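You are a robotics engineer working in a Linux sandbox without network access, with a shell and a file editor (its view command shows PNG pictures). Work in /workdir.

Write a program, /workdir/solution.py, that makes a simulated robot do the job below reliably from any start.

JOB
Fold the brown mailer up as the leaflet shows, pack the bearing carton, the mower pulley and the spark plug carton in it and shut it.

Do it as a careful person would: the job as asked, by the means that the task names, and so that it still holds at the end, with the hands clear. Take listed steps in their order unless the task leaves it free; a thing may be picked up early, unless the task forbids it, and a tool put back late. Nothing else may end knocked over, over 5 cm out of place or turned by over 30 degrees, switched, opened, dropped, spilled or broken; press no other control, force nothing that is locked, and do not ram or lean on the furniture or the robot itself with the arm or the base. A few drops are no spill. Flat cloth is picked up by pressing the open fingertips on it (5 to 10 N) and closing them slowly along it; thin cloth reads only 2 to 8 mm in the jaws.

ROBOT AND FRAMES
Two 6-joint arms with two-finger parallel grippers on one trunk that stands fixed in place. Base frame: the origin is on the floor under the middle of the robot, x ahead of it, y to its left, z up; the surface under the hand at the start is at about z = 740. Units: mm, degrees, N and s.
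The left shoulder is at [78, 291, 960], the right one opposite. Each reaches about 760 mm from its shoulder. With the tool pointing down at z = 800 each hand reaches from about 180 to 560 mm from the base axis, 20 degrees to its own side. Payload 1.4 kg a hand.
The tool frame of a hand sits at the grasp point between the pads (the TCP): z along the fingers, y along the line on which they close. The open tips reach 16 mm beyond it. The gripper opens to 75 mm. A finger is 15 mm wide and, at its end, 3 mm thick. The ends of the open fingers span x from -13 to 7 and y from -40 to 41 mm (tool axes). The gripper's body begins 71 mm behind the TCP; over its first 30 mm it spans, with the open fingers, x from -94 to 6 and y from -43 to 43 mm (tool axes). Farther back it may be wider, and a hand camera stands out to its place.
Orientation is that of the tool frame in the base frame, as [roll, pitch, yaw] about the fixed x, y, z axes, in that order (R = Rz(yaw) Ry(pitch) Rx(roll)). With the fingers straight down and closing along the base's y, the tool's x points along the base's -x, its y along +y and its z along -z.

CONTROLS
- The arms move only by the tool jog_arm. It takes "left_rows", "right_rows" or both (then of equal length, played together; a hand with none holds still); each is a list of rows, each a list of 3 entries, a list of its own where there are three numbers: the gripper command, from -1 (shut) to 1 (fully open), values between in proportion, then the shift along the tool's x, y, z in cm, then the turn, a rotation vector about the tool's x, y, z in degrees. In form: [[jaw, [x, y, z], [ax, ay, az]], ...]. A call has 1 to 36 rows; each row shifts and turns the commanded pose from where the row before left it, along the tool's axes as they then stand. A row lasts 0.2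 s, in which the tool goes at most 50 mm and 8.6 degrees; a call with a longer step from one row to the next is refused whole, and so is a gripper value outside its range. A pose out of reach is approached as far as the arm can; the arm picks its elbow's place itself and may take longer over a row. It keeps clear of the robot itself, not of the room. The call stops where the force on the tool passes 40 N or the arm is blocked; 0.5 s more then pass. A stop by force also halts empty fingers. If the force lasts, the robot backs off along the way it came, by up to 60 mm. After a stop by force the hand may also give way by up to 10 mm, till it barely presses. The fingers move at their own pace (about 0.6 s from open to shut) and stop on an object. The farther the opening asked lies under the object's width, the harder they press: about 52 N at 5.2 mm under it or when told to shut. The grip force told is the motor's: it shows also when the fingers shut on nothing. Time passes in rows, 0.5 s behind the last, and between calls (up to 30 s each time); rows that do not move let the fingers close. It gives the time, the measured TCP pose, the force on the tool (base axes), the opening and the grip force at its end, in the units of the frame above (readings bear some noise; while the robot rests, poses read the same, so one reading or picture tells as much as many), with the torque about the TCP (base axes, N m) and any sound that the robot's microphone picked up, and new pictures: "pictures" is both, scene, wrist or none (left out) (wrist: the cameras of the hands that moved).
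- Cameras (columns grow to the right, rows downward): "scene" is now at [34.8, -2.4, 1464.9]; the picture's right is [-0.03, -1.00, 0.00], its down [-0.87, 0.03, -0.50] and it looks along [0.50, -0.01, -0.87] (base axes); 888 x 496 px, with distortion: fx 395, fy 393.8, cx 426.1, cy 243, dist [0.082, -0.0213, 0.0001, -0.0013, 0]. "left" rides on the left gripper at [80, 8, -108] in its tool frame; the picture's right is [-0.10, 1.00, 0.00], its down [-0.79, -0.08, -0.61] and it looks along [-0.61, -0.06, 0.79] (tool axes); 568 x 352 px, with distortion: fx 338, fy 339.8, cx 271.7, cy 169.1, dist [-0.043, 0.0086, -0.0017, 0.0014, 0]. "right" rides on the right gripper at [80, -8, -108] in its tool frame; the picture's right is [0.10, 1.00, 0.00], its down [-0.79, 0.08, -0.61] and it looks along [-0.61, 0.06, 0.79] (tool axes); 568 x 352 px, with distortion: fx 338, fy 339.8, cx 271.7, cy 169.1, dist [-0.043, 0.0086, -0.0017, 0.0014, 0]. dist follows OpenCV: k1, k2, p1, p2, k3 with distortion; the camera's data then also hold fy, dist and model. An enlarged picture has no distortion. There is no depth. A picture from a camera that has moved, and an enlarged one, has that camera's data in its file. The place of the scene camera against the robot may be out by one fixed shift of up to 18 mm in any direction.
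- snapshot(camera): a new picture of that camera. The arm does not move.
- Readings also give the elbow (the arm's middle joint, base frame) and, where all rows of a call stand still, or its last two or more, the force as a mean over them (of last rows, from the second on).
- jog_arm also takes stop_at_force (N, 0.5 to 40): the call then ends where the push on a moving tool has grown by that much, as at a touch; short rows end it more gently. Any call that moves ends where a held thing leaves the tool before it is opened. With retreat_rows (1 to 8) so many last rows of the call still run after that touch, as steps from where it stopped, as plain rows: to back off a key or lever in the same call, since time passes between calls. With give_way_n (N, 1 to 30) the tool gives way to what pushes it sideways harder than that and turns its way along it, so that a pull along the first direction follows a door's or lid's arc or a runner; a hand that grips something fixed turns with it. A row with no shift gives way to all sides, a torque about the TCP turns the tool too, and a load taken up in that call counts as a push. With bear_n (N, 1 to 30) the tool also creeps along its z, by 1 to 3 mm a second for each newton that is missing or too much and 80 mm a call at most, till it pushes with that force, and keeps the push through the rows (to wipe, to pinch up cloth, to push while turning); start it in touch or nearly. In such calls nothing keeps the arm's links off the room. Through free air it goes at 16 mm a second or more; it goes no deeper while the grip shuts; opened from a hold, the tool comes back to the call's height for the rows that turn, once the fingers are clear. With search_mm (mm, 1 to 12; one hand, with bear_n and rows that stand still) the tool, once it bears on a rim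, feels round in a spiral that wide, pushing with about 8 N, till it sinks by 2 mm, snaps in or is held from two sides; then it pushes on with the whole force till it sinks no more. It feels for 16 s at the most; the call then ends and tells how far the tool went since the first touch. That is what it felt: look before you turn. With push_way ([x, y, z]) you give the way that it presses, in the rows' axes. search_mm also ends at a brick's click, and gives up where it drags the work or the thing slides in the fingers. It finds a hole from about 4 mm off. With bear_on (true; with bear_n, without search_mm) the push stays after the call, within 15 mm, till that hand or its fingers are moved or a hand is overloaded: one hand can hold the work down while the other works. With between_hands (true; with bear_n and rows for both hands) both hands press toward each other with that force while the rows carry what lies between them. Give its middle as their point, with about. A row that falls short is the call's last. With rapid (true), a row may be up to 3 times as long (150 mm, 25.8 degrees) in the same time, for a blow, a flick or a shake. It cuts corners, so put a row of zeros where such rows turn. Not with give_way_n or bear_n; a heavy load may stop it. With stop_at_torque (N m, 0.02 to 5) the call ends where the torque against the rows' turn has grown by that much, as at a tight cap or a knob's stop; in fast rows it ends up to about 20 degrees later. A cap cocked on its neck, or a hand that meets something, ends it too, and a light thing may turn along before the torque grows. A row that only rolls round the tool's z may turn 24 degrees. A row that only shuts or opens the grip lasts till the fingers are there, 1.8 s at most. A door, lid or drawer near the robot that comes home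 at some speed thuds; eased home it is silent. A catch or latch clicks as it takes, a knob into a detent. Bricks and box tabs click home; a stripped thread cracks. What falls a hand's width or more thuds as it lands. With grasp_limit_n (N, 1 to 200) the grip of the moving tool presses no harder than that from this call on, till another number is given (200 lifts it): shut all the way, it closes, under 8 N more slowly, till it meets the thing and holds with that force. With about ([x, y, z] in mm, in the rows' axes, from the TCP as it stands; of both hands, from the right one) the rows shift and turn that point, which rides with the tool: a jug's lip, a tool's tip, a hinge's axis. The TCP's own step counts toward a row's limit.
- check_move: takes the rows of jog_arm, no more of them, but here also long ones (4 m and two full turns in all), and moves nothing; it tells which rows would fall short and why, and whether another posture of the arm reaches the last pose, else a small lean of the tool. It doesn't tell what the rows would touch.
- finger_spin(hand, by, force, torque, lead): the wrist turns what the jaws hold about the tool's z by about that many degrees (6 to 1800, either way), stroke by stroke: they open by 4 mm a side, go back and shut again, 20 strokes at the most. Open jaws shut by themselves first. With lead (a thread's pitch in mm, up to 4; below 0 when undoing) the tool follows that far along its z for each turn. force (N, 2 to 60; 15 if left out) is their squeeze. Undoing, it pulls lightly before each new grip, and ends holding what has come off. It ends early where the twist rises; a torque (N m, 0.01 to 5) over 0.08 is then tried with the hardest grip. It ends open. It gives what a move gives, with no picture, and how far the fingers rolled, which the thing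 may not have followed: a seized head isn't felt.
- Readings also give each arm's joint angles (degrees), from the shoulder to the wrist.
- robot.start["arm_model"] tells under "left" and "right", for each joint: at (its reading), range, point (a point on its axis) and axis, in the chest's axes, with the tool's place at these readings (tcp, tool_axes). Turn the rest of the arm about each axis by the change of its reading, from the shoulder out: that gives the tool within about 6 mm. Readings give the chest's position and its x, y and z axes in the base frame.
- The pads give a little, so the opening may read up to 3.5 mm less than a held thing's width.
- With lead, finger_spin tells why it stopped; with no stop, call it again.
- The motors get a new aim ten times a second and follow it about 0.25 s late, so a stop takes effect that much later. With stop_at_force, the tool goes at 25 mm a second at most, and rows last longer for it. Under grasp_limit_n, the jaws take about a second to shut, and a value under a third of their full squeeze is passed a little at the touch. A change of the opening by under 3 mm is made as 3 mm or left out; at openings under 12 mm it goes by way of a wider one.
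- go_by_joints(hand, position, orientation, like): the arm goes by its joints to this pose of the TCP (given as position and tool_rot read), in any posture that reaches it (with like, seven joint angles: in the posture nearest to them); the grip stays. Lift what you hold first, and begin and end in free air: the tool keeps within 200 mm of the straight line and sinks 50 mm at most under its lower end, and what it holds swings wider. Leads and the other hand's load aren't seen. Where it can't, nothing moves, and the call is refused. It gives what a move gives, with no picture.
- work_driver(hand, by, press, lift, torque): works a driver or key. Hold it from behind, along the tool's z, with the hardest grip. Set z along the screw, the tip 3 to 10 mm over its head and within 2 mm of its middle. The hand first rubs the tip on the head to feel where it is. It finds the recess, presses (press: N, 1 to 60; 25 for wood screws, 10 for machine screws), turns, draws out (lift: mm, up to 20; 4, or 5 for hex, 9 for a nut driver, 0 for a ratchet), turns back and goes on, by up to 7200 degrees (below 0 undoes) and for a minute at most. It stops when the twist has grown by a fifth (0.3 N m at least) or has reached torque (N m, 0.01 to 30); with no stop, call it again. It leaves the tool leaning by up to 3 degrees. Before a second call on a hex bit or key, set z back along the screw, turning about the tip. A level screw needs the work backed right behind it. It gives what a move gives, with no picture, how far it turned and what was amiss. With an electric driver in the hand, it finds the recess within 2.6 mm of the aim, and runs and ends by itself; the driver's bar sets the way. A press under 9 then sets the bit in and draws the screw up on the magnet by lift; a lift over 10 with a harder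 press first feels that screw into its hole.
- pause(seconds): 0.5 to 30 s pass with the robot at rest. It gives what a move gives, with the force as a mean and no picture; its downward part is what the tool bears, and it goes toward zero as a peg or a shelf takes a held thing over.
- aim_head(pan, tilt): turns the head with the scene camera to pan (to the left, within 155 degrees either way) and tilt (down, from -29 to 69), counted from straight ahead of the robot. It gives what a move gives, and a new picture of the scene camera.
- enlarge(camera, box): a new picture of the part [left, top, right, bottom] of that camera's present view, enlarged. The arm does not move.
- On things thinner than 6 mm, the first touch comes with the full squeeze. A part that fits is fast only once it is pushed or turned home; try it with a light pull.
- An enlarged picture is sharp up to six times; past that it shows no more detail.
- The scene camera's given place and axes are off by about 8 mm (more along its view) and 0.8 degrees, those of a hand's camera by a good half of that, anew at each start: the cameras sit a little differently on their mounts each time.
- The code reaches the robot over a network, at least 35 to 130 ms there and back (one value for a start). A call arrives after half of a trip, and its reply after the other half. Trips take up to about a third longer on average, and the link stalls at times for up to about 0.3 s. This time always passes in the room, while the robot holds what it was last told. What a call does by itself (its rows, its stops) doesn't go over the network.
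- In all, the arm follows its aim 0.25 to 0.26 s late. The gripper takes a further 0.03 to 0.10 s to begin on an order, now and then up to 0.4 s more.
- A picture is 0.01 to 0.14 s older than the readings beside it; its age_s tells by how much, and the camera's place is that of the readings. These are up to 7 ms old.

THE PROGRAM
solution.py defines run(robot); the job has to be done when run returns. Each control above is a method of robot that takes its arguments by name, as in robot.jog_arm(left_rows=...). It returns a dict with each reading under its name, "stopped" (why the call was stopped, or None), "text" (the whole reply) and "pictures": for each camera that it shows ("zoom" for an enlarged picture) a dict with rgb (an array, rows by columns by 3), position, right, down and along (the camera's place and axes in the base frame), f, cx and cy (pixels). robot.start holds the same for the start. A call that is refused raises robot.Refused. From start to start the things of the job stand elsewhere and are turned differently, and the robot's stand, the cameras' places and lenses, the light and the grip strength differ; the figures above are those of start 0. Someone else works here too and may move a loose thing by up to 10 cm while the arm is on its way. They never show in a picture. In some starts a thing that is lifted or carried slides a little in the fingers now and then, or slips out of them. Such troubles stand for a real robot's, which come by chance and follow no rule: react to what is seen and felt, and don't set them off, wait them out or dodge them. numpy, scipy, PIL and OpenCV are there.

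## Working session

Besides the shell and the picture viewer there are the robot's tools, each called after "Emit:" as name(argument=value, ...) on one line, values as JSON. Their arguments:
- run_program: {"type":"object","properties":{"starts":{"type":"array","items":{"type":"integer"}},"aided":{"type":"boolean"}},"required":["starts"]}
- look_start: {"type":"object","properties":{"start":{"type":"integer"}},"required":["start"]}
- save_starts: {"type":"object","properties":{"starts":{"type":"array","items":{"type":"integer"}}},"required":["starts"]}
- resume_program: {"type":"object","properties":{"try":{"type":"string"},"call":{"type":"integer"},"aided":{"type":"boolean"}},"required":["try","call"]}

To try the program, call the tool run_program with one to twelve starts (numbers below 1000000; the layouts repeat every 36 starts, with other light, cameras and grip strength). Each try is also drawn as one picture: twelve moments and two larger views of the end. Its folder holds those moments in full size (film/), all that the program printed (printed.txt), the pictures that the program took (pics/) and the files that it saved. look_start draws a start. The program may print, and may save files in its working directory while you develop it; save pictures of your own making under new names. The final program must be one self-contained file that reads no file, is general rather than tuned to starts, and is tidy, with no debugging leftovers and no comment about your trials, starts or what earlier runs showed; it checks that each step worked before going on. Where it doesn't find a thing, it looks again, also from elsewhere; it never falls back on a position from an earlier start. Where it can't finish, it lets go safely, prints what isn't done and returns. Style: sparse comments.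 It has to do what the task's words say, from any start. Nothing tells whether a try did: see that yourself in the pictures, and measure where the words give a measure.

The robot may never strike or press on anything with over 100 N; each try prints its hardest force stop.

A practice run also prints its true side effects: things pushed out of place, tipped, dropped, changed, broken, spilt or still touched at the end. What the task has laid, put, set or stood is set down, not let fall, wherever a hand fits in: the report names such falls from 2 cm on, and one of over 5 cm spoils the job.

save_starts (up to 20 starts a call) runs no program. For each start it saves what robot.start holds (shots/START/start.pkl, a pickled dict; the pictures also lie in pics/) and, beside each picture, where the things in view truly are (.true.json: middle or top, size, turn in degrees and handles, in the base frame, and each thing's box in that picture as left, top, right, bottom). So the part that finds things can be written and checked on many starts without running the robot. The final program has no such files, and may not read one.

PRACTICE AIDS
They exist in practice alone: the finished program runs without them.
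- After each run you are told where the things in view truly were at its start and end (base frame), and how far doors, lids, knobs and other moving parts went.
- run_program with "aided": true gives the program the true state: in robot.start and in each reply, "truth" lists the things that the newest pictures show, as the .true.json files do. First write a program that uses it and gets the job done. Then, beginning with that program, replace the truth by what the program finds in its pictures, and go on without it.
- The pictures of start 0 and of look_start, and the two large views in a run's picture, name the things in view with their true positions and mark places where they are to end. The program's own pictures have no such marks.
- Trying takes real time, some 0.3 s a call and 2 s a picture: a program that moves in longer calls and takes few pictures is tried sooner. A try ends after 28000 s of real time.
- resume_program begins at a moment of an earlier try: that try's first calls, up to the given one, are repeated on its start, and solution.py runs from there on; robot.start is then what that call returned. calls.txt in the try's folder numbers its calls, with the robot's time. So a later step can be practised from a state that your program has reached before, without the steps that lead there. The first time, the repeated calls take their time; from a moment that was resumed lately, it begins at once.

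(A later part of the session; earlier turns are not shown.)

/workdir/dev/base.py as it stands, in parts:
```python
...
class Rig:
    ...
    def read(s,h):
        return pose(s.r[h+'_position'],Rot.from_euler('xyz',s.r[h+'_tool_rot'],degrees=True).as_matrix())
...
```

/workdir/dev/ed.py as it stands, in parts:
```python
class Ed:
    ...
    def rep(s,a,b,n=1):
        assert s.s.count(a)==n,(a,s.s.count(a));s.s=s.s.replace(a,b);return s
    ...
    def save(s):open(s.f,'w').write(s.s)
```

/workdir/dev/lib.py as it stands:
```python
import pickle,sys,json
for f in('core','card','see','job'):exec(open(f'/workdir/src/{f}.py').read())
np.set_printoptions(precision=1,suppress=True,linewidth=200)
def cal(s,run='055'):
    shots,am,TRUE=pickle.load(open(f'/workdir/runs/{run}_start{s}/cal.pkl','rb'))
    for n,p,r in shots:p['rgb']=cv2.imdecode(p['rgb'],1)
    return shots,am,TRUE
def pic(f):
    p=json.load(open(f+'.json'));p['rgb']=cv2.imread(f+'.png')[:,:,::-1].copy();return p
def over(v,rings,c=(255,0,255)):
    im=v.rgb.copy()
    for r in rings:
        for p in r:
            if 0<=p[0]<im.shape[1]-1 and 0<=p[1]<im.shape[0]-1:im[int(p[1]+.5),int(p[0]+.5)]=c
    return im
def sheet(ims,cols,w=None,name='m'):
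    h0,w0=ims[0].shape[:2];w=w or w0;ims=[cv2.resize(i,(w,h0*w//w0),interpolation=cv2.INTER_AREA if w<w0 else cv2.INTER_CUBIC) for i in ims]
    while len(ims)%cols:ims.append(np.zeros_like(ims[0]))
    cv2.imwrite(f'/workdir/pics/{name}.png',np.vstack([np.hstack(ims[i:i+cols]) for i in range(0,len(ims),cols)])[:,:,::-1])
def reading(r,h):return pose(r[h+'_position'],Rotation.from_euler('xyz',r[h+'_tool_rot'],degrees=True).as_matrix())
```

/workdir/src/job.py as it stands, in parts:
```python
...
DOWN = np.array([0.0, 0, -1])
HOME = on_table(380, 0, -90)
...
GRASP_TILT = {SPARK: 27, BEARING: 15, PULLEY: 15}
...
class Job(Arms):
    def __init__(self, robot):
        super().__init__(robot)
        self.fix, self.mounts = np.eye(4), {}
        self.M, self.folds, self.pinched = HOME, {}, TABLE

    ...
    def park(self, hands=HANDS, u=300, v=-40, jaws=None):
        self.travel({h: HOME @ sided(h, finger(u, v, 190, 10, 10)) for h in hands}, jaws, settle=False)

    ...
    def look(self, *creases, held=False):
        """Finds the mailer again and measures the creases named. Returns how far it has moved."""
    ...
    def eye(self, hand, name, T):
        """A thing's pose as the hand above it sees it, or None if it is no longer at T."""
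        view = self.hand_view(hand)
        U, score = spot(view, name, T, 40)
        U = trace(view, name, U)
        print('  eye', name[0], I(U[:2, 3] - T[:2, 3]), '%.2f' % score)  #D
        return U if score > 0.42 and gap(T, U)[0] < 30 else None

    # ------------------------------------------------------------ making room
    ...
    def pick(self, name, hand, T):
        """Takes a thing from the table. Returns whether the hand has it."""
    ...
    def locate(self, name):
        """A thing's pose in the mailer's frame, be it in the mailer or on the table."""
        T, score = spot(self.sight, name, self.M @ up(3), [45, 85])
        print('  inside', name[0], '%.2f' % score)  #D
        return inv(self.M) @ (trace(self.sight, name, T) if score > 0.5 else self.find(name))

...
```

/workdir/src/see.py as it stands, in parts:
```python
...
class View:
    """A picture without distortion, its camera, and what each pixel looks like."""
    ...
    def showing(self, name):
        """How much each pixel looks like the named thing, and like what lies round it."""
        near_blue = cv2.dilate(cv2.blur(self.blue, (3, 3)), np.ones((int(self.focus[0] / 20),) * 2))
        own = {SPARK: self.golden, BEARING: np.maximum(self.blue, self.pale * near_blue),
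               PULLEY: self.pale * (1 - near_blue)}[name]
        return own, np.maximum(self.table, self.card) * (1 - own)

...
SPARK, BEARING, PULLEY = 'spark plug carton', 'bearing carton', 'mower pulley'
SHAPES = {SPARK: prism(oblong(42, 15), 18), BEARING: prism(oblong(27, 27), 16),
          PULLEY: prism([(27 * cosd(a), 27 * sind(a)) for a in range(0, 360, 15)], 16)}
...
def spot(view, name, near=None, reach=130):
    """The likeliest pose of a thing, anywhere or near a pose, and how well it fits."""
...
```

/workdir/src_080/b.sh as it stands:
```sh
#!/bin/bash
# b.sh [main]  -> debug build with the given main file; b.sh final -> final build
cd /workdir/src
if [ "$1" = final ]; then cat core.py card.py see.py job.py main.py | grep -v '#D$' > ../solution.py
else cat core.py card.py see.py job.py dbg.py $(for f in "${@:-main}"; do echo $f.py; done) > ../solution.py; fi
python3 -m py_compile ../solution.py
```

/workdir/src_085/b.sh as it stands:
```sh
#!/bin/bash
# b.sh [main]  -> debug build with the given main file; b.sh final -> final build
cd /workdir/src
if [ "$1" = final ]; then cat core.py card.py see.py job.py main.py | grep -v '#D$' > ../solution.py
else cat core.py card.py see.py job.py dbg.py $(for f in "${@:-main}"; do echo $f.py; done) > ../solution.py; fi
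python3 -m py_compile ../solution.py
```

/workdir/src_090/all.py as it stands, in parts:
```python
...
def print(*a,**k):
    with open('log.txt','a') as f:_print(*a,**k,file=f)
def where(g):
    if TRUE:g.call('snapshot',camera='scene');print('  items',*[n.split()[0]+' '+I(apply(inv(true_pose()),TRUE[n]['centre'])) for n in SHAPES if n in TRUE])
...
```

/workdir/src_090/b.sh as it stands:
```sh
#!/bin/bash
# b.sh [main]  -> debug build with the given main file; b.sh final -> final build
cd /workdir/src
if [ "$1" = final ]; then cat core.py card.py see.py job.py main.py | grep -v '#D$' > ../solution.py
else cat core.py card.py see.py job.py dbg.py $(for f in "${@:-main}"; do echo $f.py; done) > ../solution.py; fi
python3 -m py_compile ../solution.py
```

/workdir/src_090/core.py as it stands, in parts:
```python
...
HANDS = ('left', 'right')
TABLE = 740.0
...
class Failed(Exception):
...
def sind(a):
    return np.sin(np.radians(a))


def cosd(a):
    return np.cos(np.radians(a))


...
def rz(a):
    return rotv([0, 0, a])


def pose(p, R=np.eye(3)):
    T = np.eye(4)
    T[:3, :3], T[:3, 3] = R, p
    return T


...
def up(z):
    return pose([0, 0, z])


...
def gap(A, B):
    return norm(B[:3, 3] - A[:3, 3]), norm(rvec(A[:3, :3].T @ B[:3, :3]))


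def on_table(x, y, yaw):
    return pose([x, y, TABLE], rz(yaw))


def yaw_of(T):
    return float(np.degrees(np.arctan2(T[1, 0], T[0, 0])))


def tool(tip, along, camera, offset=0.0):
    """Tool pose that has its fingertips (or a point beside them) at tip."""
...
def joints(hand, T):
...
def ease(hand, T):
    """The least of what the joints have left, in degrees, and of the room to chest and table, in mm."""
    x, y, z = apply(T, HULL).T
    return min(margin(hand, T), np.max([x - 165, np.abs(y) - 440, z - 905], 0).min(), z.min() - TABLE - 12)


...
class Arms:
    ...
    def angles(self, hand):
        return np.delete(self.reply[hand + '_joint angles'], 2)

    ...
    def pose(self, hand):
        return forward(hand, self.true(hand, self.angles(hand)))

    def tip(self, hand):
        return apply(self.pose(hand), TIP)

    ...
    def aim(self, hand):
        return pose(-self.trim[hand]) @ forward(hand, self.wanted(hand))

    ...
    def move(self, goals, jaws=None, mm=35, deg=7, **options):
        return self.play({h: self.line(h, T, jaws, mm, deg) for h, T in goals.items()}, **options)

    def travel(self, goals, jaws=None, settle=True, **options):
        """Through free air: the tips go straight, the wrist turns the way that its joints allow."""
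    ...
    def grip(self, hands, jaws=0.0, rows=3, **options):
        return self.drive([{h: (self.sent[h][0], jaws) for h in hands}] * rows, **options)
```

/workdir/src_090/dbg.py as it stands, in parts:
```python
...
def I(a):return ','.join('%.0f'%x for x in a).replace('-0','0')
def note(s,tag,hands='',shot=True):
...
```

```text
truly, parts that move: brown mailer front wall turns from 90 (shut) to 0 (open) degrees: 0 at the start, -3.4 to 150.7 on the way, 89.2 at the end; brown mailer left back ear turns from 90 (shut) to 0 (open) degrees: 0 at the start, -33.6 to 143.7 on the way, 89.6 at the end; brown mailer left inner wall turns from 90 (shut) to 0 (open) degrees: 0 at the start, 0 to 110.4 on the way, 85.9 at the end; brown mailer right front ear turns from 90 (shut) to 0 (open) degrees: -0 at the start, -35.1 to 150.9 on the way, 89.6 at the end; brown mailer left wall top turns from 90 (shut) to 0 (open) degrees: 0 at the start, -0.1 to 99.8 on the way, 93.4 at the end; brown mailer left outer wall turns from 90 (shut) to 0 (open) degrees: 0 at the start, -2.7 to 90.4 on the way, 89.6 at the end; brown mailer left lid wing turns from 90 (shut) to 0 (open) degrees: 0 at the start, -4.6 to 172 on the way, 103.2 at the end; brown mailer right outer wall turns from 90 (shut) to 0 (open) degrees: 0 at the start, -0.3 to 90.4 on the way, 89.6 at the end
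The mailer is folded, packed and shut.

start 31: the program ran to its end; ended at 917 s after 504 calls; force stops 0; side effects: spares bearing was dropped, not set down; bearing carton was let fall 8 cm into its place; picture: runs/090_start31/film.png
truly, at the start (base frame, mm): brown mailer middle [373.0, 25.0, 741.0], turned -37.0 degrees; bearing carton middle [322.0, 375.0, 748.0], turned 141.0 degrees; brown mailer inside top [375.0, 28.0, 743.0], turned -37.0 degrees; mower pulley middle [301.0, -269.0, 748.0], turned -42.0 degrees; spark plug carton middle [382.0, 455.0, 749.0], turned 171.0 degrees; brown mailer left lid wing middle [396.0, 258.0, 741.0], turned to 0.0 degrees (shut 90.0, open 0.0); brown mailer left back ear middle [325.0, 185.0, 741.0], turned to 0.0 degrees (shut 90.0, open 0.0); brown mailer front wall middle [313.0, -55.0, 741.0], turned to 0.0 degrees (shut 90.0, open 0.0); brown mailer left front ear middle [206.0, 28.0, 741.0], turned to -0.0 degrees (shut 90.0, open 0.0); brown mailer lid middle [493.0, 183.0, 741.0], turned to 0.0 degrees (shut 90.0, open 0.0); brown mailer back wall middle [434.0, 105.0, 741.0], turned to -0.0 degrees (shut 90.0, open 0.0); brown mailer left outer wall middle [260.0, 111.0, 741.0], turned to 0.0 degrees (shut 90.0, open 0.0); brown mailer left wall top middle [230.0, 133.0, 741.0], turned to 0.0 degrees (shut 90.0, open 0.0); brown mailer left inner wall middle [202.0, 155.0, 741.0], turned to 0.0 degrees (shut 90.0, open 0.0); brown mailer right front ear middle [421.0, -135.0, 741.0], turned to -0.0 degrees (shut 90.0, open 0.0); brown mailer tuck flap middle [550.0, 259.0, 741.0], turned to -0.0 degrees (shut 90.0, open 0.0)
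truly, at the end (base frame, mm): brown mailer middle [420.0, -20.0, 741.0], turned -93.0 degrees; bearing carton middle [395.0, 42.0, 751.0], turned 82.0 degrees; brown mailer inside top [424.0, -20.0, 743.0], turned -93.0 degrees; mower pulley middle [320.0, -475.0, 748.0], turned -85.0 degrees; spark plug carton middle [414.0, -22.0, 752.0], turned 176.0 degrees; brown mailer right lid wing middle [481.0, -146.0, 875.0], turned to 0.1 degrees (shut 90.0, open 0.0); brown mailer right wall top middle [414.0, -125.0, 809.0], turned to 89.3 degrees (shut 90.0, open 0.0); brown mailer right front ear middle [377.0, -123.0, 774.0], turned to 89.6 degrees (shut 90.0, open 0.0); brown mailer left lid wing middle [496.0, 98.0, 875.0], turned to -0.5 degrees (shut 90.0, open 0.0); brown mailer right outer wall middle [413.0, -128.0, 775.0], turned to 89.6 degrees (shut 90.0, open 0.0); brown mailer right inner wall middle [414.0, -121.0, 776.0], turned to 90.1 degrees (shut 90.0, open 0.0); brown mailer left wall top middle [426.0, 85.0, 808.0], turned to 93.4 degrees (shut 90.0, open 0.0); brown mailer left outer wall middle [427.0, 88.0, 775.0], turned to 89.6 degrees (shut 90.0, open 0.0); brown mailer left inner wall middle [426.0, 81.0, 775.0], turned to 86.0 degrees (shut 90.0, open 0.0); brown mailer left back ear middle [463.0, 83.0, 774.0], turned to 89.6 degrees (shut 90.0, open 0.0); brown mailer tuck flap middle [491.0, -24.0, 968.0], turned to 0.1 degrees (shut 90.0, open 0.0)
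truly, parts that move: brown mailer left lid wing turns from 90 (shut) to 0 (open) degrees: 0 at the start, -0.6 to 0.1 on the way, -0.5 at the end; brown mailer left back ear turns from 90 (shut) to 0 (open) degrees: 0 at the start, -33.2 to 144.2 on the way, 89.6 at the end; brown mailer front wall turns from 90 (shut) to 0 (open) degrees: 0 at the start, -3.6 to 150.3 on the way, 89.3 at the end; brown mailer left front ear turns from 90 (shut) to 0 (open) degrees: -0 at the start, -32.6 to 151 on the way, 89.6 at the end; brown mailer lid turns from 90 (shut) to 0 (open) degrees: 0 at the start, -1.3 to 0.6 on the way, -0.6 at the end; brown mailer back wall turns from 90 (shut) to 0 (open) degrees: -0 at the start, -0 to 150.5 on the way, 89.4 at the end; brown mailer left outer wall turns from 90 (shut) to 0 (open) degrees: 0 at the start, -5 to 90.4 on the way, 89.6 at the end; brown mailer left wall top turns from 90 (shut) to 0 (open) degrees: 0 at the start, -0.1 to 99.6 on the way, 93.4 at the end
Stopped: the bearing carton was not found. Not done: packing, the flap, the wings, shutting the lid
```

```bash
cd /workdir
ls runs/090_start20 runs/090_start20/pics | head -80; cat runs/090_start20/printed.txt; sed -n 26,75p runs/090_start20/calls.txt | cut -c1-200
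```

```text
runs/090_start20:
calls.txt
film
film.png
pics
printed.txt
solution.py

runs/090_start20/pics:
000_left.json
000_left.png
000_right.json
000_right.png
000_scene.json
000_scene.png
002_scene.json
002_scene.png
003_zoom.json
003_zoom.png
005_left.json
005_left.png
006_right.json
006_right.png
009_left.json
009_left.png
010_right.json
010_right.png
012_left.json
012_left.png
013_right.json
013_right.png
015_left.json
015_left.png
016_right.json
016_right.png
019_left.json
019_left.png
020_right.json
020_right.png
022_left.json
022_left.png
023_right.json
023_right.png
026_left.json
026_left.png
027_right.json
027_right.png
030_zoom.json
030_zoom.png
031_zoom.json
031_zoom.png
032_zoom.json
032_zoom.png
033_zoom.json
033_zoom.png
034_zoom.json
034_zoom.png
037_right.json
037_right.png
047_zoom.json
047_zoom.png
048_zoom.json
048_zoom.png
049_zoom.json
049_zoom.png
052_right.json
052_right.png
054_zoom.json
054_zoom.png
055_zoom.json
055_zoom.png
056_zoom.json
056_zoom.png
059_right.json
059_right.png
061_zoom.json
061_zoom.png
062_zoom.json
062_zoom.png
063_zoom.json
Stopped: no room could be made round the mailer. Not done: making room, the back wall, the back ears, the front wall, the front ears, the right side, the left side, packing, the flap, the wings, shutting the lid
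26 27.2 s enlarge
27 28.5 s enlarge
28 28.6 s enlarge
29 28.8 s enlarge
30 29.0 s enlarge
31 32.5 s jog_arm
32 32.5 s snapshot
33 33.9 s jog_arm
34 34.7 s jog_arm
35 42.5 s jog_arm
36 44.2 s jog_arm
37 45.4 s jog_arm
38 47.6 s jog_arm
39 49.5 s jog_arm
40 49.6 s enlarge
41 49.8 s enlarge
42 50.0 s enlarge
43 53.9 s jog_arm
44 53.9 s snapshot
45 57.3 s jog_arm
46 57.4 s enlarge
47 57.6 s enlarge
48 57.8 s enlarge
49 61.7 s jog_arm
50 61.7 s snapshot
51 65.4 s jog_arm
52 65.4 s enlarge
53 65.6 s enlarge
54 65.8 s enlarge
55 69.7 s jog_arm
56 69.7 s snapshot
57 73.1 s jog_arm
58 73.2 s enlarge
59 73.4 s enlarge
60 73.6 s enlarge
61 77.4 s jog_arm
62 77.5 s snapshot
63 80.9 s jog_arm
64 80.9 s enlarge
65 81.2 s enlarge
66 81.3 s enlarge
67 85.2 s jog_arm
68 85.2 s snapshot
69 88.6 s jog_arm
70 88.7 s enlarge
71 88.9 s enlarge
72 89.1 s enlarge
73 93.0 s jog_arm
74 93.0 s snapshot
75 96.4 s jog_arm
```

View /workdir/runs/090_start20/film.png

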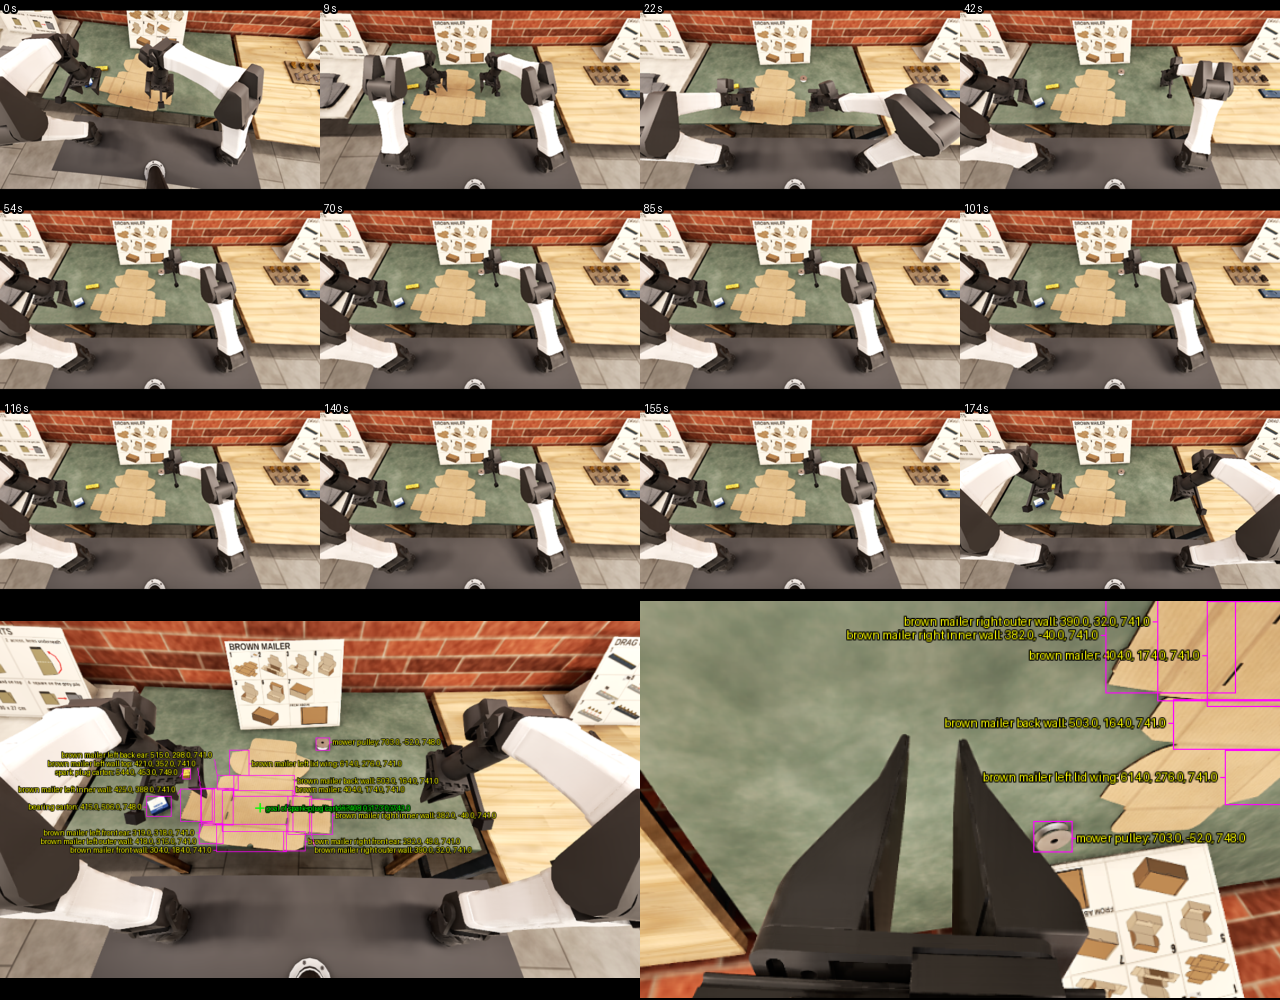

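```bash
cd /workdir; python3 - <<'E'
exec(open('/workdir/dev/lib.py').read())
ims=[]
for n in ('037_right','052_right','059_right'):
    v=View(pic('/workdir/runs/090_start20/pics/'+n));own,ar=v.showing(PULLEY)
    print(n,v.pose[:3,3],v.pose[:3,2])
    for xy in ((633,-68),(703,-52)):
        T,s=spot(v,PULLEY,on_table(*xy,0),40);print(T[:2,3],s)
    ims+= [v.rgb,np.uint8(np.dstack([own,ar,0*own])*255)]
sheet(ims[:4],2)
E
```

```text
037_right [ 459.  -142.8  868.8] [ 0.9  0.4 -0.2]
[625. -72.] 0.5733985900878906
[663. -60.] 0.059285011142492294
052_right [ 517.  -132.1  837.1] [ 0.9  0.4 -0. ]
[673. -72.] 0.12316645681858063
[695. -56.] 0.3253457248210907
059_right [ 513.6 -133.5  838.2] [ 0.9  0.4 -0. ]
[673. -72.] 0.13362886011600494
[699. -56.] 0.3340022563934326
```

View /workdir/pics/m.png

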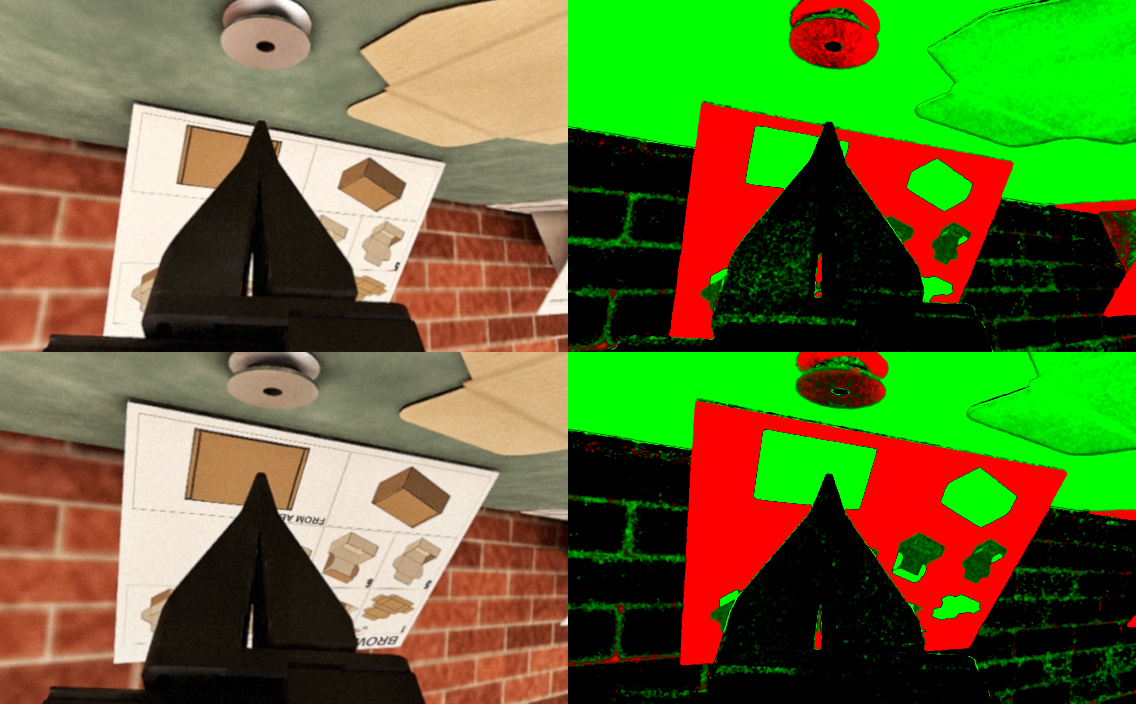

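View /workdir/runs/090_start22/film.png

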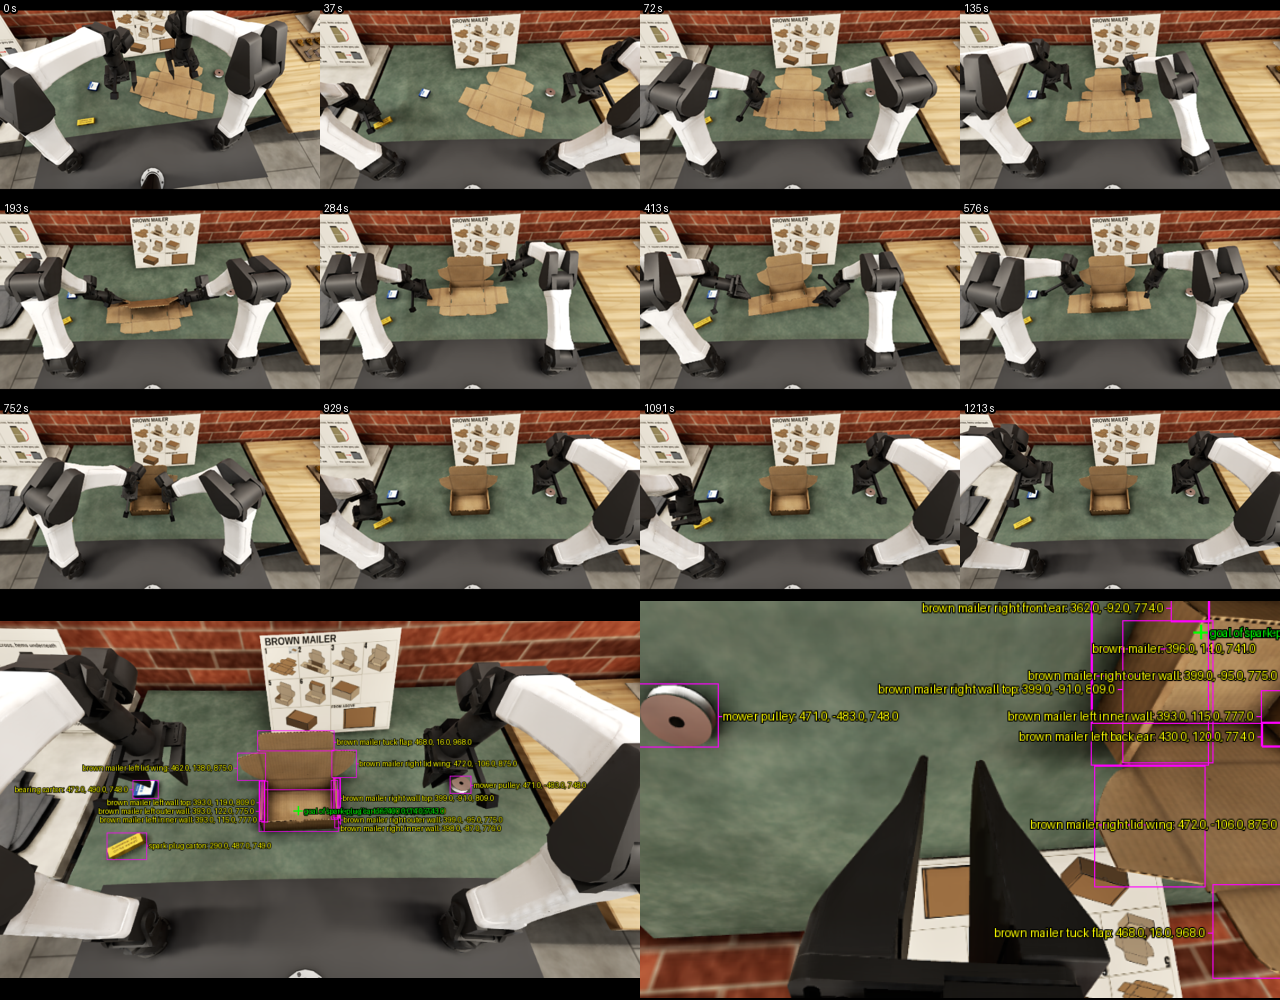

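```bash
cd /workdir; tail -32 runs/090_start22/calls.txt | tr '\n' ';'; echo; ls runs/090_start22/pics | grep png | tail -12 | tr '\n' ' '; echo; tail -64 runs/090_start31/calls.txt | tr '\n' ';'; ls runs/090_start31/pics | grep png | tail -24 | tr '\n' ' '
```

```text
611 1158.2 s jog_arm;612 1159.0 s jog_arm;613 1159.8 s jog_arm;614 1159.8 s snapshot;615 1161.4 s jog_arm;616 1162.7 s jog_arm;617 1167.9 s jog_arm;618 1169.0 s jog_arm;619 1170.2 s jog_arm;620 1171.2 s jog_arm;621 1177.3 s jog_arm;622 1177.3 s enlarge;623 1177.7 s enlarge;624 1184.5 s jog_arm;625 1185.2 s jog_arm;626 1186.0 s jog_arm;627 1186.0 s snapshot;628 1187.6 s jog_arm;629 1189.0 s jog_arm;630 1194.1 s jog_arm;631 1195.3 s jog_arm;632 1196.4 s jog_arm;633 1197.4 s jog_arm;634 1203.6 s jog_arm;635 1204.9 s jog_arm;636 1206.1 s jog_arm;637 1207.5 s jog_arm;638 1209.1 s jog_arm;639 1209.8 s jog_arm;640 1210.6 s jog_arm;641 1211.3 s jog_arm;642 1212.8 s jog_arm;
638_zoom.png 639_zoom.png 643_left.png 651_zoom.png 652_zoom.png 656_left.png 665_zoom.png 666_zoom.png 670_left.png 678_zoom.png 679_zoom.png 683_left.png 
441 827.0 s jog_arm;442 827.7 s jog_arm;443 827.8 s enlarge;444 829.5 s jog_arm;445 830.5 s jog_arm;446 831.2 s jog_arm;447 832.2 s jog_arm;448 833.6 s jog_arm;449 835.5 s jog_arm;450 836.5 s jog_arm;451 837.3 s jog_arm;452 839.6 s jog_arm;453 839.7 s enlarge;454 840.2 s enlarge;455 842.7 s jog_arm;456 843.5 s jog_arm;457 844.3 s jog_arm;458 844.3 s snapshot;459 846.2 s jog_arm;460 847.6 s jog_arm;461 850.8 s jog_arm;462 852.1 s jog_arm;463 854.6 s jog_arm;464 854.7 s enlarge;465 858.0 s jog_arm;466 859.5 s jog_arm;467 860.3 s jog_arm;468 861.5 s jog_arm;469 862.3 s jog_arm;470 866.0 s jog_arm;471 866.1 s enlarge;472 866.6 s enlarge;473 868.1 s jog_arm;474 868.1 s enlarge;475 869.5 s jog_arm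;476 869.5 s enlarge;477 873.0 s jog_arm;478 875.4 s jog_arm;479 881.6 s jog_arm;480 883.2 s jog_arm;481 884.1 s jog_arm;482 885.7 s jog_arm;483 887.5 s jog_arm;484 888.4 s jog_arm;485 889.2 s jog_arm;486 893.0 s jog_arm;487 893.0 s enlarge;488 893.5 s enlarge;489 895.1 s jog_arm;490 895.1 s enlarge;491 896.5 s jog_arm;492 896.5 s enlarge;493 901.7 s jog_arm;494 901.7 s snapshot;495 901.9 s snapshot;496 904.4 s jog_arm;497 904.4 s snapshot;498 904.6 s snapshot;499 909.7 s jog_arm;500 910.5 s jog_arm;501 911.7 s jog_arm;502 913.0 s jog_arm;503 915.7 s jog_arm;504 917.5 s jog_arm;465_zoom.png 469_zoom.png 473_zoom.png 477_zoom.png 478_zoom.png 482_left.png 489_zoom.png 492_zoom.png 502_zoom.png 503_zoom.png 507_left.png 513_zoom.png 521_zoom.png 522_zoom.png 524_zoom.png 526_zoom.png 537_zoom.png 538_zoom.png 540_zoom.png 542_zoom.png 544_left.png 545_right.png 547_left.png 548_right.png 
```

```bash
cd /workdir; python3 - <<'E'
exec(open('/workdir/dev/lib.py').read())
import glob
ims=[]
for f in ('090_start22/pics/670_left','090_start22/pics/683_left','090_start31/pics/507_left','090_start31/pics/513_zoom','090_start31/pics/521_zoom','090_start31/pics/537_zoom'):
    v=View(pic('/workdir/runs/'+f));print(f,v.rgb.shape,v.pose[:3,3],v.pose[:3,2])
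    im=v.rgb;s=min(520/im.shape[1],360/im.shape[0]);im=cv2.resize(im,None,fx=s,fy=s,interpolation=cv2.INTER_AREA);c=np.zeros((360,520,3),np.uint8);c[:im.shape[0],:im.shape[1]]=im;ims.append(c)
sheet(ims,3)
def grasp(name,p,turn,z):
    way=rz(turn)[:,0]
    return tool([*p,TABLE+z],way*sind(GRASP_TILT[name])+DOWN*cosd(GRASP_TILT[name]),-way)
for a in (122,302):
    print(a,[ (round(ease('left',grasp(SPARK,(290,487),a,z))),joints('left',grasp(SPARK,(290,487),a,z)).round().tolist()) for z in (5,70,130)])
E
```

```text
090_start22/pics/670_left (352, 568, 3) [373.7 326.2 912.2] [-0.4  0.9 -0.3]
090_start22/pics/683_left (352, 568, 3) [373.3 326.3 911.4] [-0.4  0.9 -0.3]
090_start31/pics/507_left (352, 568, 3) [417.4 433.7 923.5] [ 0.8 -0.  -0.6]
090_start31/pics/513_zoom (498, 888, 3) [  34.9    0.1 1465. ] [ 0.5  0.  -0.9]
090_start31/pics/521_zoom (498, 888, 3) [  34.9    0.1 1465. ] [ 0.5  0.  -0.9]
090_start31/pics/537_zoom (498, 888, 3) [  34.9    0.1 1465. ] [ 0.5  0.  -0.9]
122 [(23, [-31.0, 26.0, 129.0, 26.0, 117.0, 91.0]), (23, [-31.0, 15.0, 124.0, 41.0, 117.0, 91.0]), (23, [-31.0, 9.0, 117.0, 55.0, 117.0, 91.0])]
302 [(7, [-47.0, 29.0, 124.0, 35.0, 64.0, -107.0]), (7, [-47.0, 19.0, 119.0, 49.0, 64.0, -107.0]), (7, [-47.0, 13.0, 112.0, 63.0, 64.0, -107.0])]
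```

View /workdir/pics/m.png

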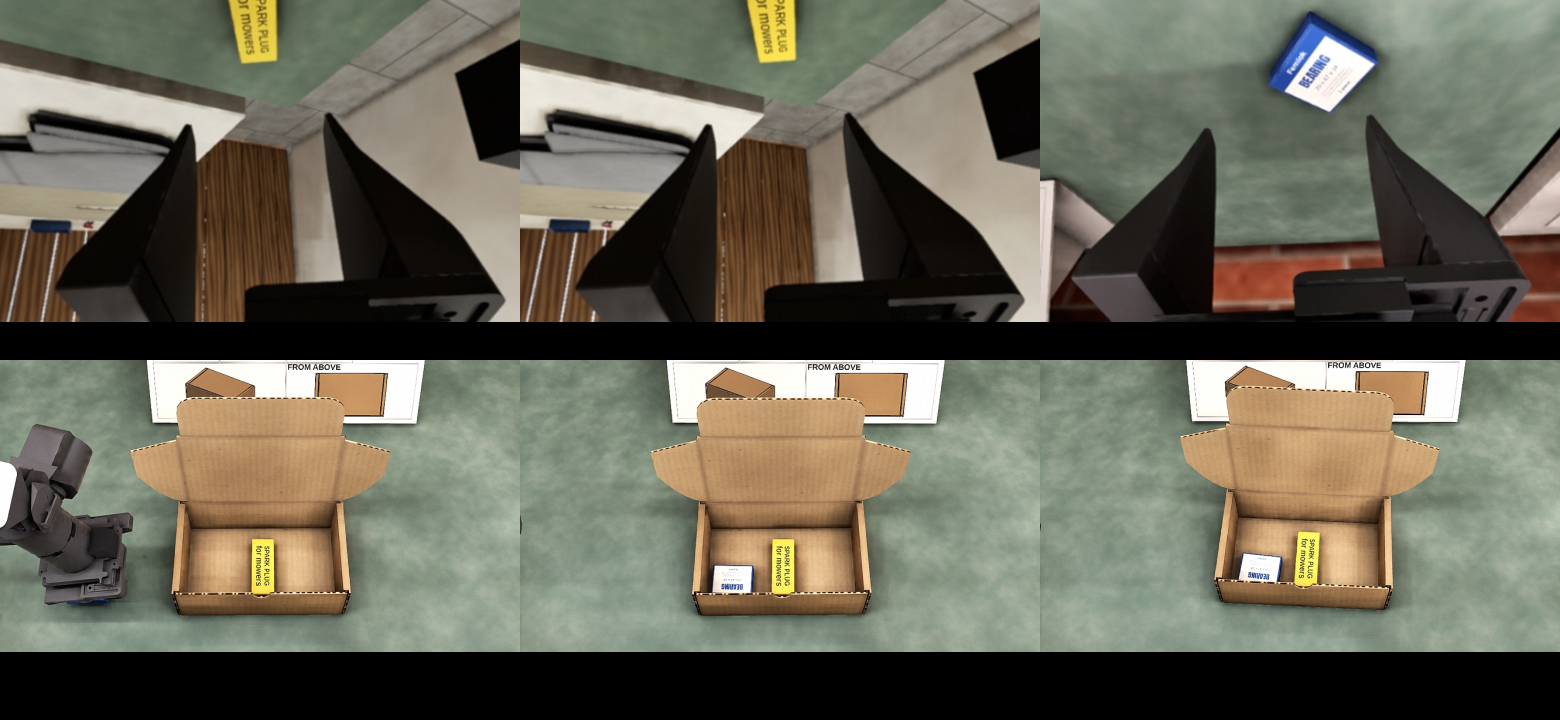

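```bash
cd /workdir; cat > dev/e.py <<'E'
exec(open('/workdir/dev/ed.py').read())
e=Ed('job.py')
e.rep('''        """A thing's pose as the hand above it sees it, or None if it is no longer at T."""
''','''        """A thing's pose as the hand above it sees it. If it does not, the head has to find it at T a second time."""
''')
e.rep('''        return U if score > 0.42 and gap(T, U)[0] < 30 else None
''','''        before, self.doubted = self.doubted, None
        if score > 0.42 and gap(T, U)[0] < 30:
            return U
        if before is not None and gap(before, T)[0] < 6:
            return T
        self.doubted = T
''')
e.rep("self.M, self.folds, self.pinched = HOME, {}, TABLE","self.M, self.folds, self.pinched, self.doubted = HOME, {}, TABLE, None")
e.save()
E
python3 dev/e.py; cat > src/p.py <<'E'
def _fb(self):
    self.note('begin')
    for name in SHAPES:
        for _ in range(2):
            self.look();T=self.M@self.locate(name);hand=HANDS[int(T[1,3]<0)];print(name,I([*T[:2,3],yaw_of(T)]))
            ok=self.pick(name,hand,T);print('pick',ok,I(self.angles(hand)))
            if ok:self.move({hand:up(-25)@self.aim(hand)},mm=8)
            self.grip([hand], 75, 3, grasp_limit_n=200)
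            self.travel({hand: up(max(0, TABLE + 110 - self.tip(hand)[2])) @ self.aim(hand)}, settle=False)
            self.park([hand]);self.where()
            if ok:break
    raise Failed('test end')
STEPS=STEPS[:2]+(('x',_fb),)
E
src/b.sh main p all && echo ok
```

```text
ok
```

Emit:
run_program(starts=[20,22,31], aided=true)

```text
start 20: the program ran to its end; ended at 122 s after 115 calls; force stops 0; side effects: none; picture: runs/091_start20/film.png
truly, at the start (base frame, mm): brown mailer middle [404.0, 174.0, 741.0], turned -96.0 degrees; bearing carton middle [415.0, 506.0, 748.0], turned 125.0 degrees; brown mailer inside top [408.0, 173.0, 743.0], turned -96.0 degrees; mower pulley middle [633.0, -68.0, 748.0], turned -22.0 degrees; spark plug carton middle [544.0, 453.0, 749.0], turned -77.0 degrees; brown mailer right front ear middle [292.0, 49.0, 741.0], turned to -0.0 degrees (shut 90.0, open 0.0); brown mailer left front ear middle [319.0, 318.0, 741.0], turned to -0.0 degrees (shut 90.0, open 0.0); brown mailer right wall top middle [386.0, -4.0, 741.0], turned to 0.0 degrees (shut 90.0, open 0.0); brown mailer right outer wall middle [390.0, 32.0, 741.0], turned to 0.0 degrees (shut 90.0, open 0.0); brown mailer right inner wall middle [382.0, -40.0, 741.0], turned to 0.0 degrees (shut 90.0, open 0.0); brown mailer left wall top middle [421.0, 352.0, 741.0], turned to 0.0 degrees (shut 90.0, open 0.0); brown mailer left outer wall middle [418.0, 315.0, 741.0], turned to 0.0 degrees (shut 90.0, open 0.0); brown mailer front wall middle [304.0, 184.0, 741.0], turned to 0.0 degrees (shut 90.0, open 0.0); brown mailer left inner wall middle [425.0, 388.0, 741.0], turned to 0.0 degrees (shut 90.0, open 0.0); brown mailer right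 back ear middle [488.0, 30.0, 741.0], turned to 0.0 degrees (shut 90.0, open 0.0); brown mailer left back ear middle [515.0, 298.0, 741.0], turned to 0.0 degrees (shut 90.0, open 0.0)
truly, at the end (base frame, mm): brown mailer middle [404.0, 174.0, 741.0], turned -96.0 degrees; bearing carton middle [413.0, 506.0, 748.0], turned 125.0 degrees; brown mailer inside top [408.0, 173.0, 743.0], turned -96.0 degrees; mower pulley middle [554.0, -463.0, 748.0], turned -31.0 degrees; spark plug carton middle [549.0, 425.0, 749.0], turned -79.0 degrees; brown mailer left front ear middle [319.0, 318.0, 741.0], turned to -0.0 degrees (shut 90.0, open 0.0); brown mailer left outer wall middle [418.0, 315.0, 741.0], turned to 0.0 degrees (shut 90.0, open 0.0); brown mailer left wall top middle [421.0, 352.0, 741.0], turned to 0.0 degrees (shut 90.0, open 0.0); brown mailer left inner wall middle [425.0, 388.0, 741.0], turned to 0.0 degrees (shut 90.0, open 0.0); brown mailer front wall middle [304.0, 184.0, 741.0], turned to 0.0 degrees (shut 90.0, open 0.0); brown mailer left back ear middle [515.0, 298.0, 741.0], turned to 0.0 degrees (shut 90.0, open 0.0); brown mailer back wall middle [503.0, 164.0, 741.0], turned to -0.0 degrees (shut 90.0, open 0.0); brown mailer right front ear middle [292.0, 49.0, 741.0], turned to -0.0 degrees (shut 90.0, open 0.0); brown mailer right inner wall middle [382.0, -40.0, 741.0], turned to 0.0 degrees (shut 90.0, open 0.0); brown mailer left lid wing middle [614.0, 276.0, 741.0], turned to 0.0 degrees (shut 90.0, open 0.0); brown mailer right outer wall middle [390.0, 32.0, 741.0], turned to 0.0 degrees (shut 90.0, open 0.0)
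truly, parts that move: brown mailer right front ear turns from 90 (shut) to 0 (open) degrees: -0 at the start, -0 to -0 on the way, -0 at the end; brown mailer left front ear turns from 90 (shut) to 0 (open) degrees: -0 at the start, -0 to -0 on the way, -0 at the end; brown mailer right wall top turns from 90 (shut) to 0 (open) degrees: 0 at the start, 0 to 0 on the way, 0 at the end; brown mailer right outer wall turns from 90 (shut) to 0 (open) degrees: 0 at the start, 0 to 0 on the way, 0 at the end; brown mailer right inner wall turns from 90 (shut) to 0 (open) degrees: 0 at the start, 0 to 0 on the way, 0 at the end; brown mailer left wall top turns from 90 (shut) to 0 (open) degrees: 0 at the start, 0 to 0 on the way, 0 at the end; brown mailer left outer wall turns from 90 (shut) to 0 (open) degrees: 0 at the start, 0 to 0 on the way, 0 at the end; brown mailer front wall turns from 90 (shut) to 0 (open) degrees: 0 at the start, 0 to 0 on the way, 0 at the end
FAILED in x test end

start 22: the program ran to its end; ended at 118 s after 105 calls; force stops 0; side effects: none; picture: runs/091_start22/film.png
truly, at the start (base frame, mm): brown mailer middle [373.0, -165.0, 741.0], turned -113.0 degrees; bearing carton middle [477.0, 299.0, 748.0], turned -17.0 degrees; brown mailer inside top [377.0, -166.0, 743.0], turned -113.0 degrees; mower pulley middle [471.0, -483.0, 748.0], turned -156.0 degrees; spark plug carton middle [258.0, 323.0, 749.0], turned 92.0 degrees; brown mailer left front ear middle [336.0, -2.0, 741.0], turned to -0.0 degrees (shut 90.0, open 0.0); brown mailer front wall middle [282.0, -125.0, 741.0], turned to 0.0 degrees (shut 90.0, open 0.0); brown mailer back wall middle [465.0, -204.0, 741.0], turned to -0.0 degrees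 (shut 90.0, open 0.0); brown mailer right outer wall middle [317.0, -295.0, 741.0], turned to 0.0 degrees (shut 90.0, open 0.0); brown mailer right front ear middle [229.0, -249.0, 741.0], turned to -0.0 degrees (shut 90.0, open 0.0); brown mailer right back ear middle [410.0, -328.0, 741.0], turned to 0.0 degrees (shut 90.0, open 0.0); brown mailer right wall top middle [302.0, -329.0, 741.0], turned to 0.0 degrees (shut 90.0, open 0.0); brown mailer left inner wall middle [459.0, 33.0, 741.0], turned to 0.0 degrees (shut 90.0, open 0.0); brown mailer left wall top middle [444.0, -1.0, 741.0], turned to 0.0 degrees (shut 90.0, open 0.0); brown mailer left outer wall middle [430.0, -34.0, 741.0], turned to 0.0 degrees (shut 90.0, open 0.0); brown mailer right inner wall middle [288.0, -362.0, 741.0], turned to 0.0 degrees (shut 90.0, open 0.0)
truly, at the end (base frame, mm): brown mailer middle [373.0, -165.0, 741.0], turned -113.0 degrees; bearing carton middle [472.0, 493.0, 748.0], turned 5.0 degrees; brown mailer inside top [377.0, -166.0, 743.0], turned -113.0 degrees; mower pulley middle [470.0, -483.0, 748.0], turned -157.0 degrees; spark plug carton middle [298.0, 487.0, 749.0], turned 117.0 degrees; brown mailer right outer wall middle [317.0, -295.0, 741.0], turned to 0.0 degrees (shut 90.0, open 0.0); brown mailer right wall top middle [302.0, -329.0, 741.0], turned to 0.0 degrees (shut 90.0, open 0.0); brown mailer right back ear middle [410.0, -328.0, 741.0], turned to 0.0 degrees (shut 90.0, open 0.0); brown mailer right inner wall middle [288.0, -362.0, 741.0], turned to 0.0 degrees (shut 90.0, open 0.0); brown mailer right front ear middle [229.0, -249.0, 741.0], turned to -0.0 degrees (shut 90.0, open 0.0); brown mailer back wall middle [465.0, -204.0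, 741.0], turned to -0.0 degrees (shut 90.0, open 0.0); brown mailer right lid wing middle [508.0, -356.0, 741.0], turned to 0.0 degrees (shut 90.0, open 0.0); brown mailer front wall middle [282.0, -125.0, 741.0], turned to 0.0 degrees (shut 90.0, open 0.0); brown mailer lid middle [555.0, -244.0, 741.0], turned to 0.0 degrees (shut 90.0, open 0.0); brown mailer left outer wall middle [430.0, -34.0, 741.0], turned to 0.0 degrees (shut 90.0, open 0.0); brown mailer left back ear middle [518.0, -80.0, 741.0], turned to 0.0 degrees (shut 90.0, open 0.0)
truly, parts that move: brown mailer left front ear turns from 90 (shut) to 0 (open) degrees: -0 at the start, -0 to -0 on the way, -0 at the end; brown mailer front wall turns from 90 (shut) to 0 (open) degrees: 0 at the start, 0 to 0 on the way, 0 at the end; brown mailer back wall turns from 90 (shut) to 0 (open) degrees: -0 at the start, -0 to -0 on the way, -0 at the end; brown mailer right outer wall turns from 90 (shut) to 0 (open) degrees: 0 at the start, 0 to 0 on the way, 0 at the end; brown mailer right front ear turns from 90 (shut) to 0 (open) degrees: -0 at the start, -0 to -0 on the way, -0 at the end; brown mailer right back ear turns from 90 (shut) to 0 (open) degrees: 0 at the start, 0 to 0 on the way, 0 at the end; brown mailer right wall top turns from 90 (shut) to 0 (open) degrees: 0 at the start, 0 to 0 on the way, 0 at the end; brown mailer left inner wall turns from 90 (shut) to 0 (open) degrees: 0 at the start, 0 to 0 on the way, 0 at the end
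FAILED in x test end

start 31: the program ran to its end; ended at 114 s after 103 calls; force stops 0; side effects: none; picture: runs/091_start31/film.png
truly, at the start (base frame, mm): brown mailer middle [373.0, 25.0, 741.0], turned -37.0 degrees; bearing carton middle [322.0, 375.0, 748.0], turned 141.0 degrees; brown mailer inside top [375.0, 28.0, 743.0], turned -37.0 degrees; mower pulley middle [301.0, -269.0, 748.0], turned -42.0 degrees; spark plug carton middle [382.0, 455.0, 749.0], turned 171.0 degrees; brown mailer left lid wing middle [396.0, 258.0, 741.0], turned to 0.0 degrees (shut 90.0, open 0.0); brown mailer left back ear middle [325.0, 185.0, 741.0], turned to 0.0 degrees (shut 90.0, open 0.0); brown mailer front wall middle [313.0, -55.0, 741.0], turned to 0.0 degrees (shut 90.0, open 0.0); brown mailer left front ear middle [206.0, 28.0, 741.0], turned to -0.0 degrees (shut 90.0, open 0.0); brown mailer lid middle [493.0, 183.0, 741.0], turned to 0.0 degrees (shut 90.0, open 0.0); brown mailer back wall middle [434.0, 105.0, 741.0], turned to -0.0 degrees (shut 90.0, open 0.0); brown mailer left outer wall middle [260.0, 111.0, 741.0], turned to 0.0 degrees (shut 90.0, open 0.0); brown mailer left wall top middle [230.0, 133.0, 741.0], turned to 0.0 degrees (shut 90.0, open 0.0); brown mailer left inner wall middle [202.0, 155.0, 741.0], turned to 0.0 degrees (shut 90.0, open 0.0); brown mailer right front ear middle [421.0, -135.0, 741.0], turned to -0.0 degrees (shut 90.0, open 0.0); brown mailer tuck flap middle [550.0, 259.0, 741.0], turned to -0.0 degrees (shut 90.0, open 0.0)
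truly, at the end (base frame, mm): brown mailer middle [373.0, 25.0, 741.0], turned -37.0 degrees; bearing carton middle [547.0, 444.0, 748.0], turned 144.0 degrees; brown mailer inside top [375.0, 28.0, 743.0], turned -37.0 degrees; mower pulley middle [323.0, -470.0, 748.0], turned -79.0 degrees; spark plug carton middle [383.0, 462.0, 749.0], turned -179.0 degrees; brown mailer left lid wing middle [396.0, 258.0, 741.0], turned to 0.0 degrees (shut 90.0, open 0.0); brown mailer left back ear middle [325.0, 185.0, 741.0], turned to 0.0 degrees (shut 90.0, open 0.0); brown mailer lid middle [493.0, 183.0, 741.0], turned to 0.0 degrees (shut 90.0, open 0.0); brown mailer right front ear middle [421.0, -135.0, 741.0], turned to -0.0 degrees (shut 90.0, open 0.0); brown mailer tuck flap middle [550.0, 259.0, 741.0], turned to -0.0 degrees (shut 90.0, open 0.0); brown mailer left wall top middle [230.0, 133.0, 741.0], turned to 0.0 degrees (shut 90.0, open 0.0); brown mailer back wall middle [434.0, 105.0, 741.0], turned to -0.0 degrees (shut 90.0, open 0.0); brown mailer left inner wall middle [202.0, 155.0, 741.0], turned to 0.0 degrees (shut 90.0, open 0.0); brown mailer left outer wall middle [260.0, 111.0, 741.0], turned to 0.0 degrees (shut 90.0, open 0.0); brown mailer front wall middle [313.0, -55.0, 741.0], turned to 0.0 degrees (shut 90.0, open 0.0); brown mailer right wall top middle [516.0, -83.0, 741.0], turned to 0.0 degrees (shut 90.0, open 0.0)
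truly, parts that move: brown mailer left lid wing turns from 90 (shut) to 0 (open) degrees: 0 at the start, 0 to 0 on the way, 0 at the end; brown mailer left back ear turns from 90 (shut) to 0 (open) degrees: 0 at the start, 0 to 0 on the way, 0 at the end; brown mailer front wall turns from 90 (shut) to 0 (open) degrees: 0 at the start, 0 to 0 on the way, 0 at the end; brown mailer left front ear turns from 90 (shut) to 0 (open) degrees: -0 at the start, -0 to -0 on the way, -0 at the end; brown mailer lid turns from 90 (shut) to 0 (open) degrees: 0 at the start, 0 to 0 on the way, 0 at the end; brown mailer back wall turns from 90 (shut) to 0 (open) degrees: -0 at the start, -0 to -0 on the way, -0 at the end; brown mailer left outer wall turns from 90 (shut) to 0 (open) degrees: 0 at the start, 0 to 0 on the way, 0 at the end; brown mailer left wall top turns from 90 (shut) to 0 (open) degrees: 0 at the start, 0 to 0 on the way, 0 at the end
FAILED in x test end
```

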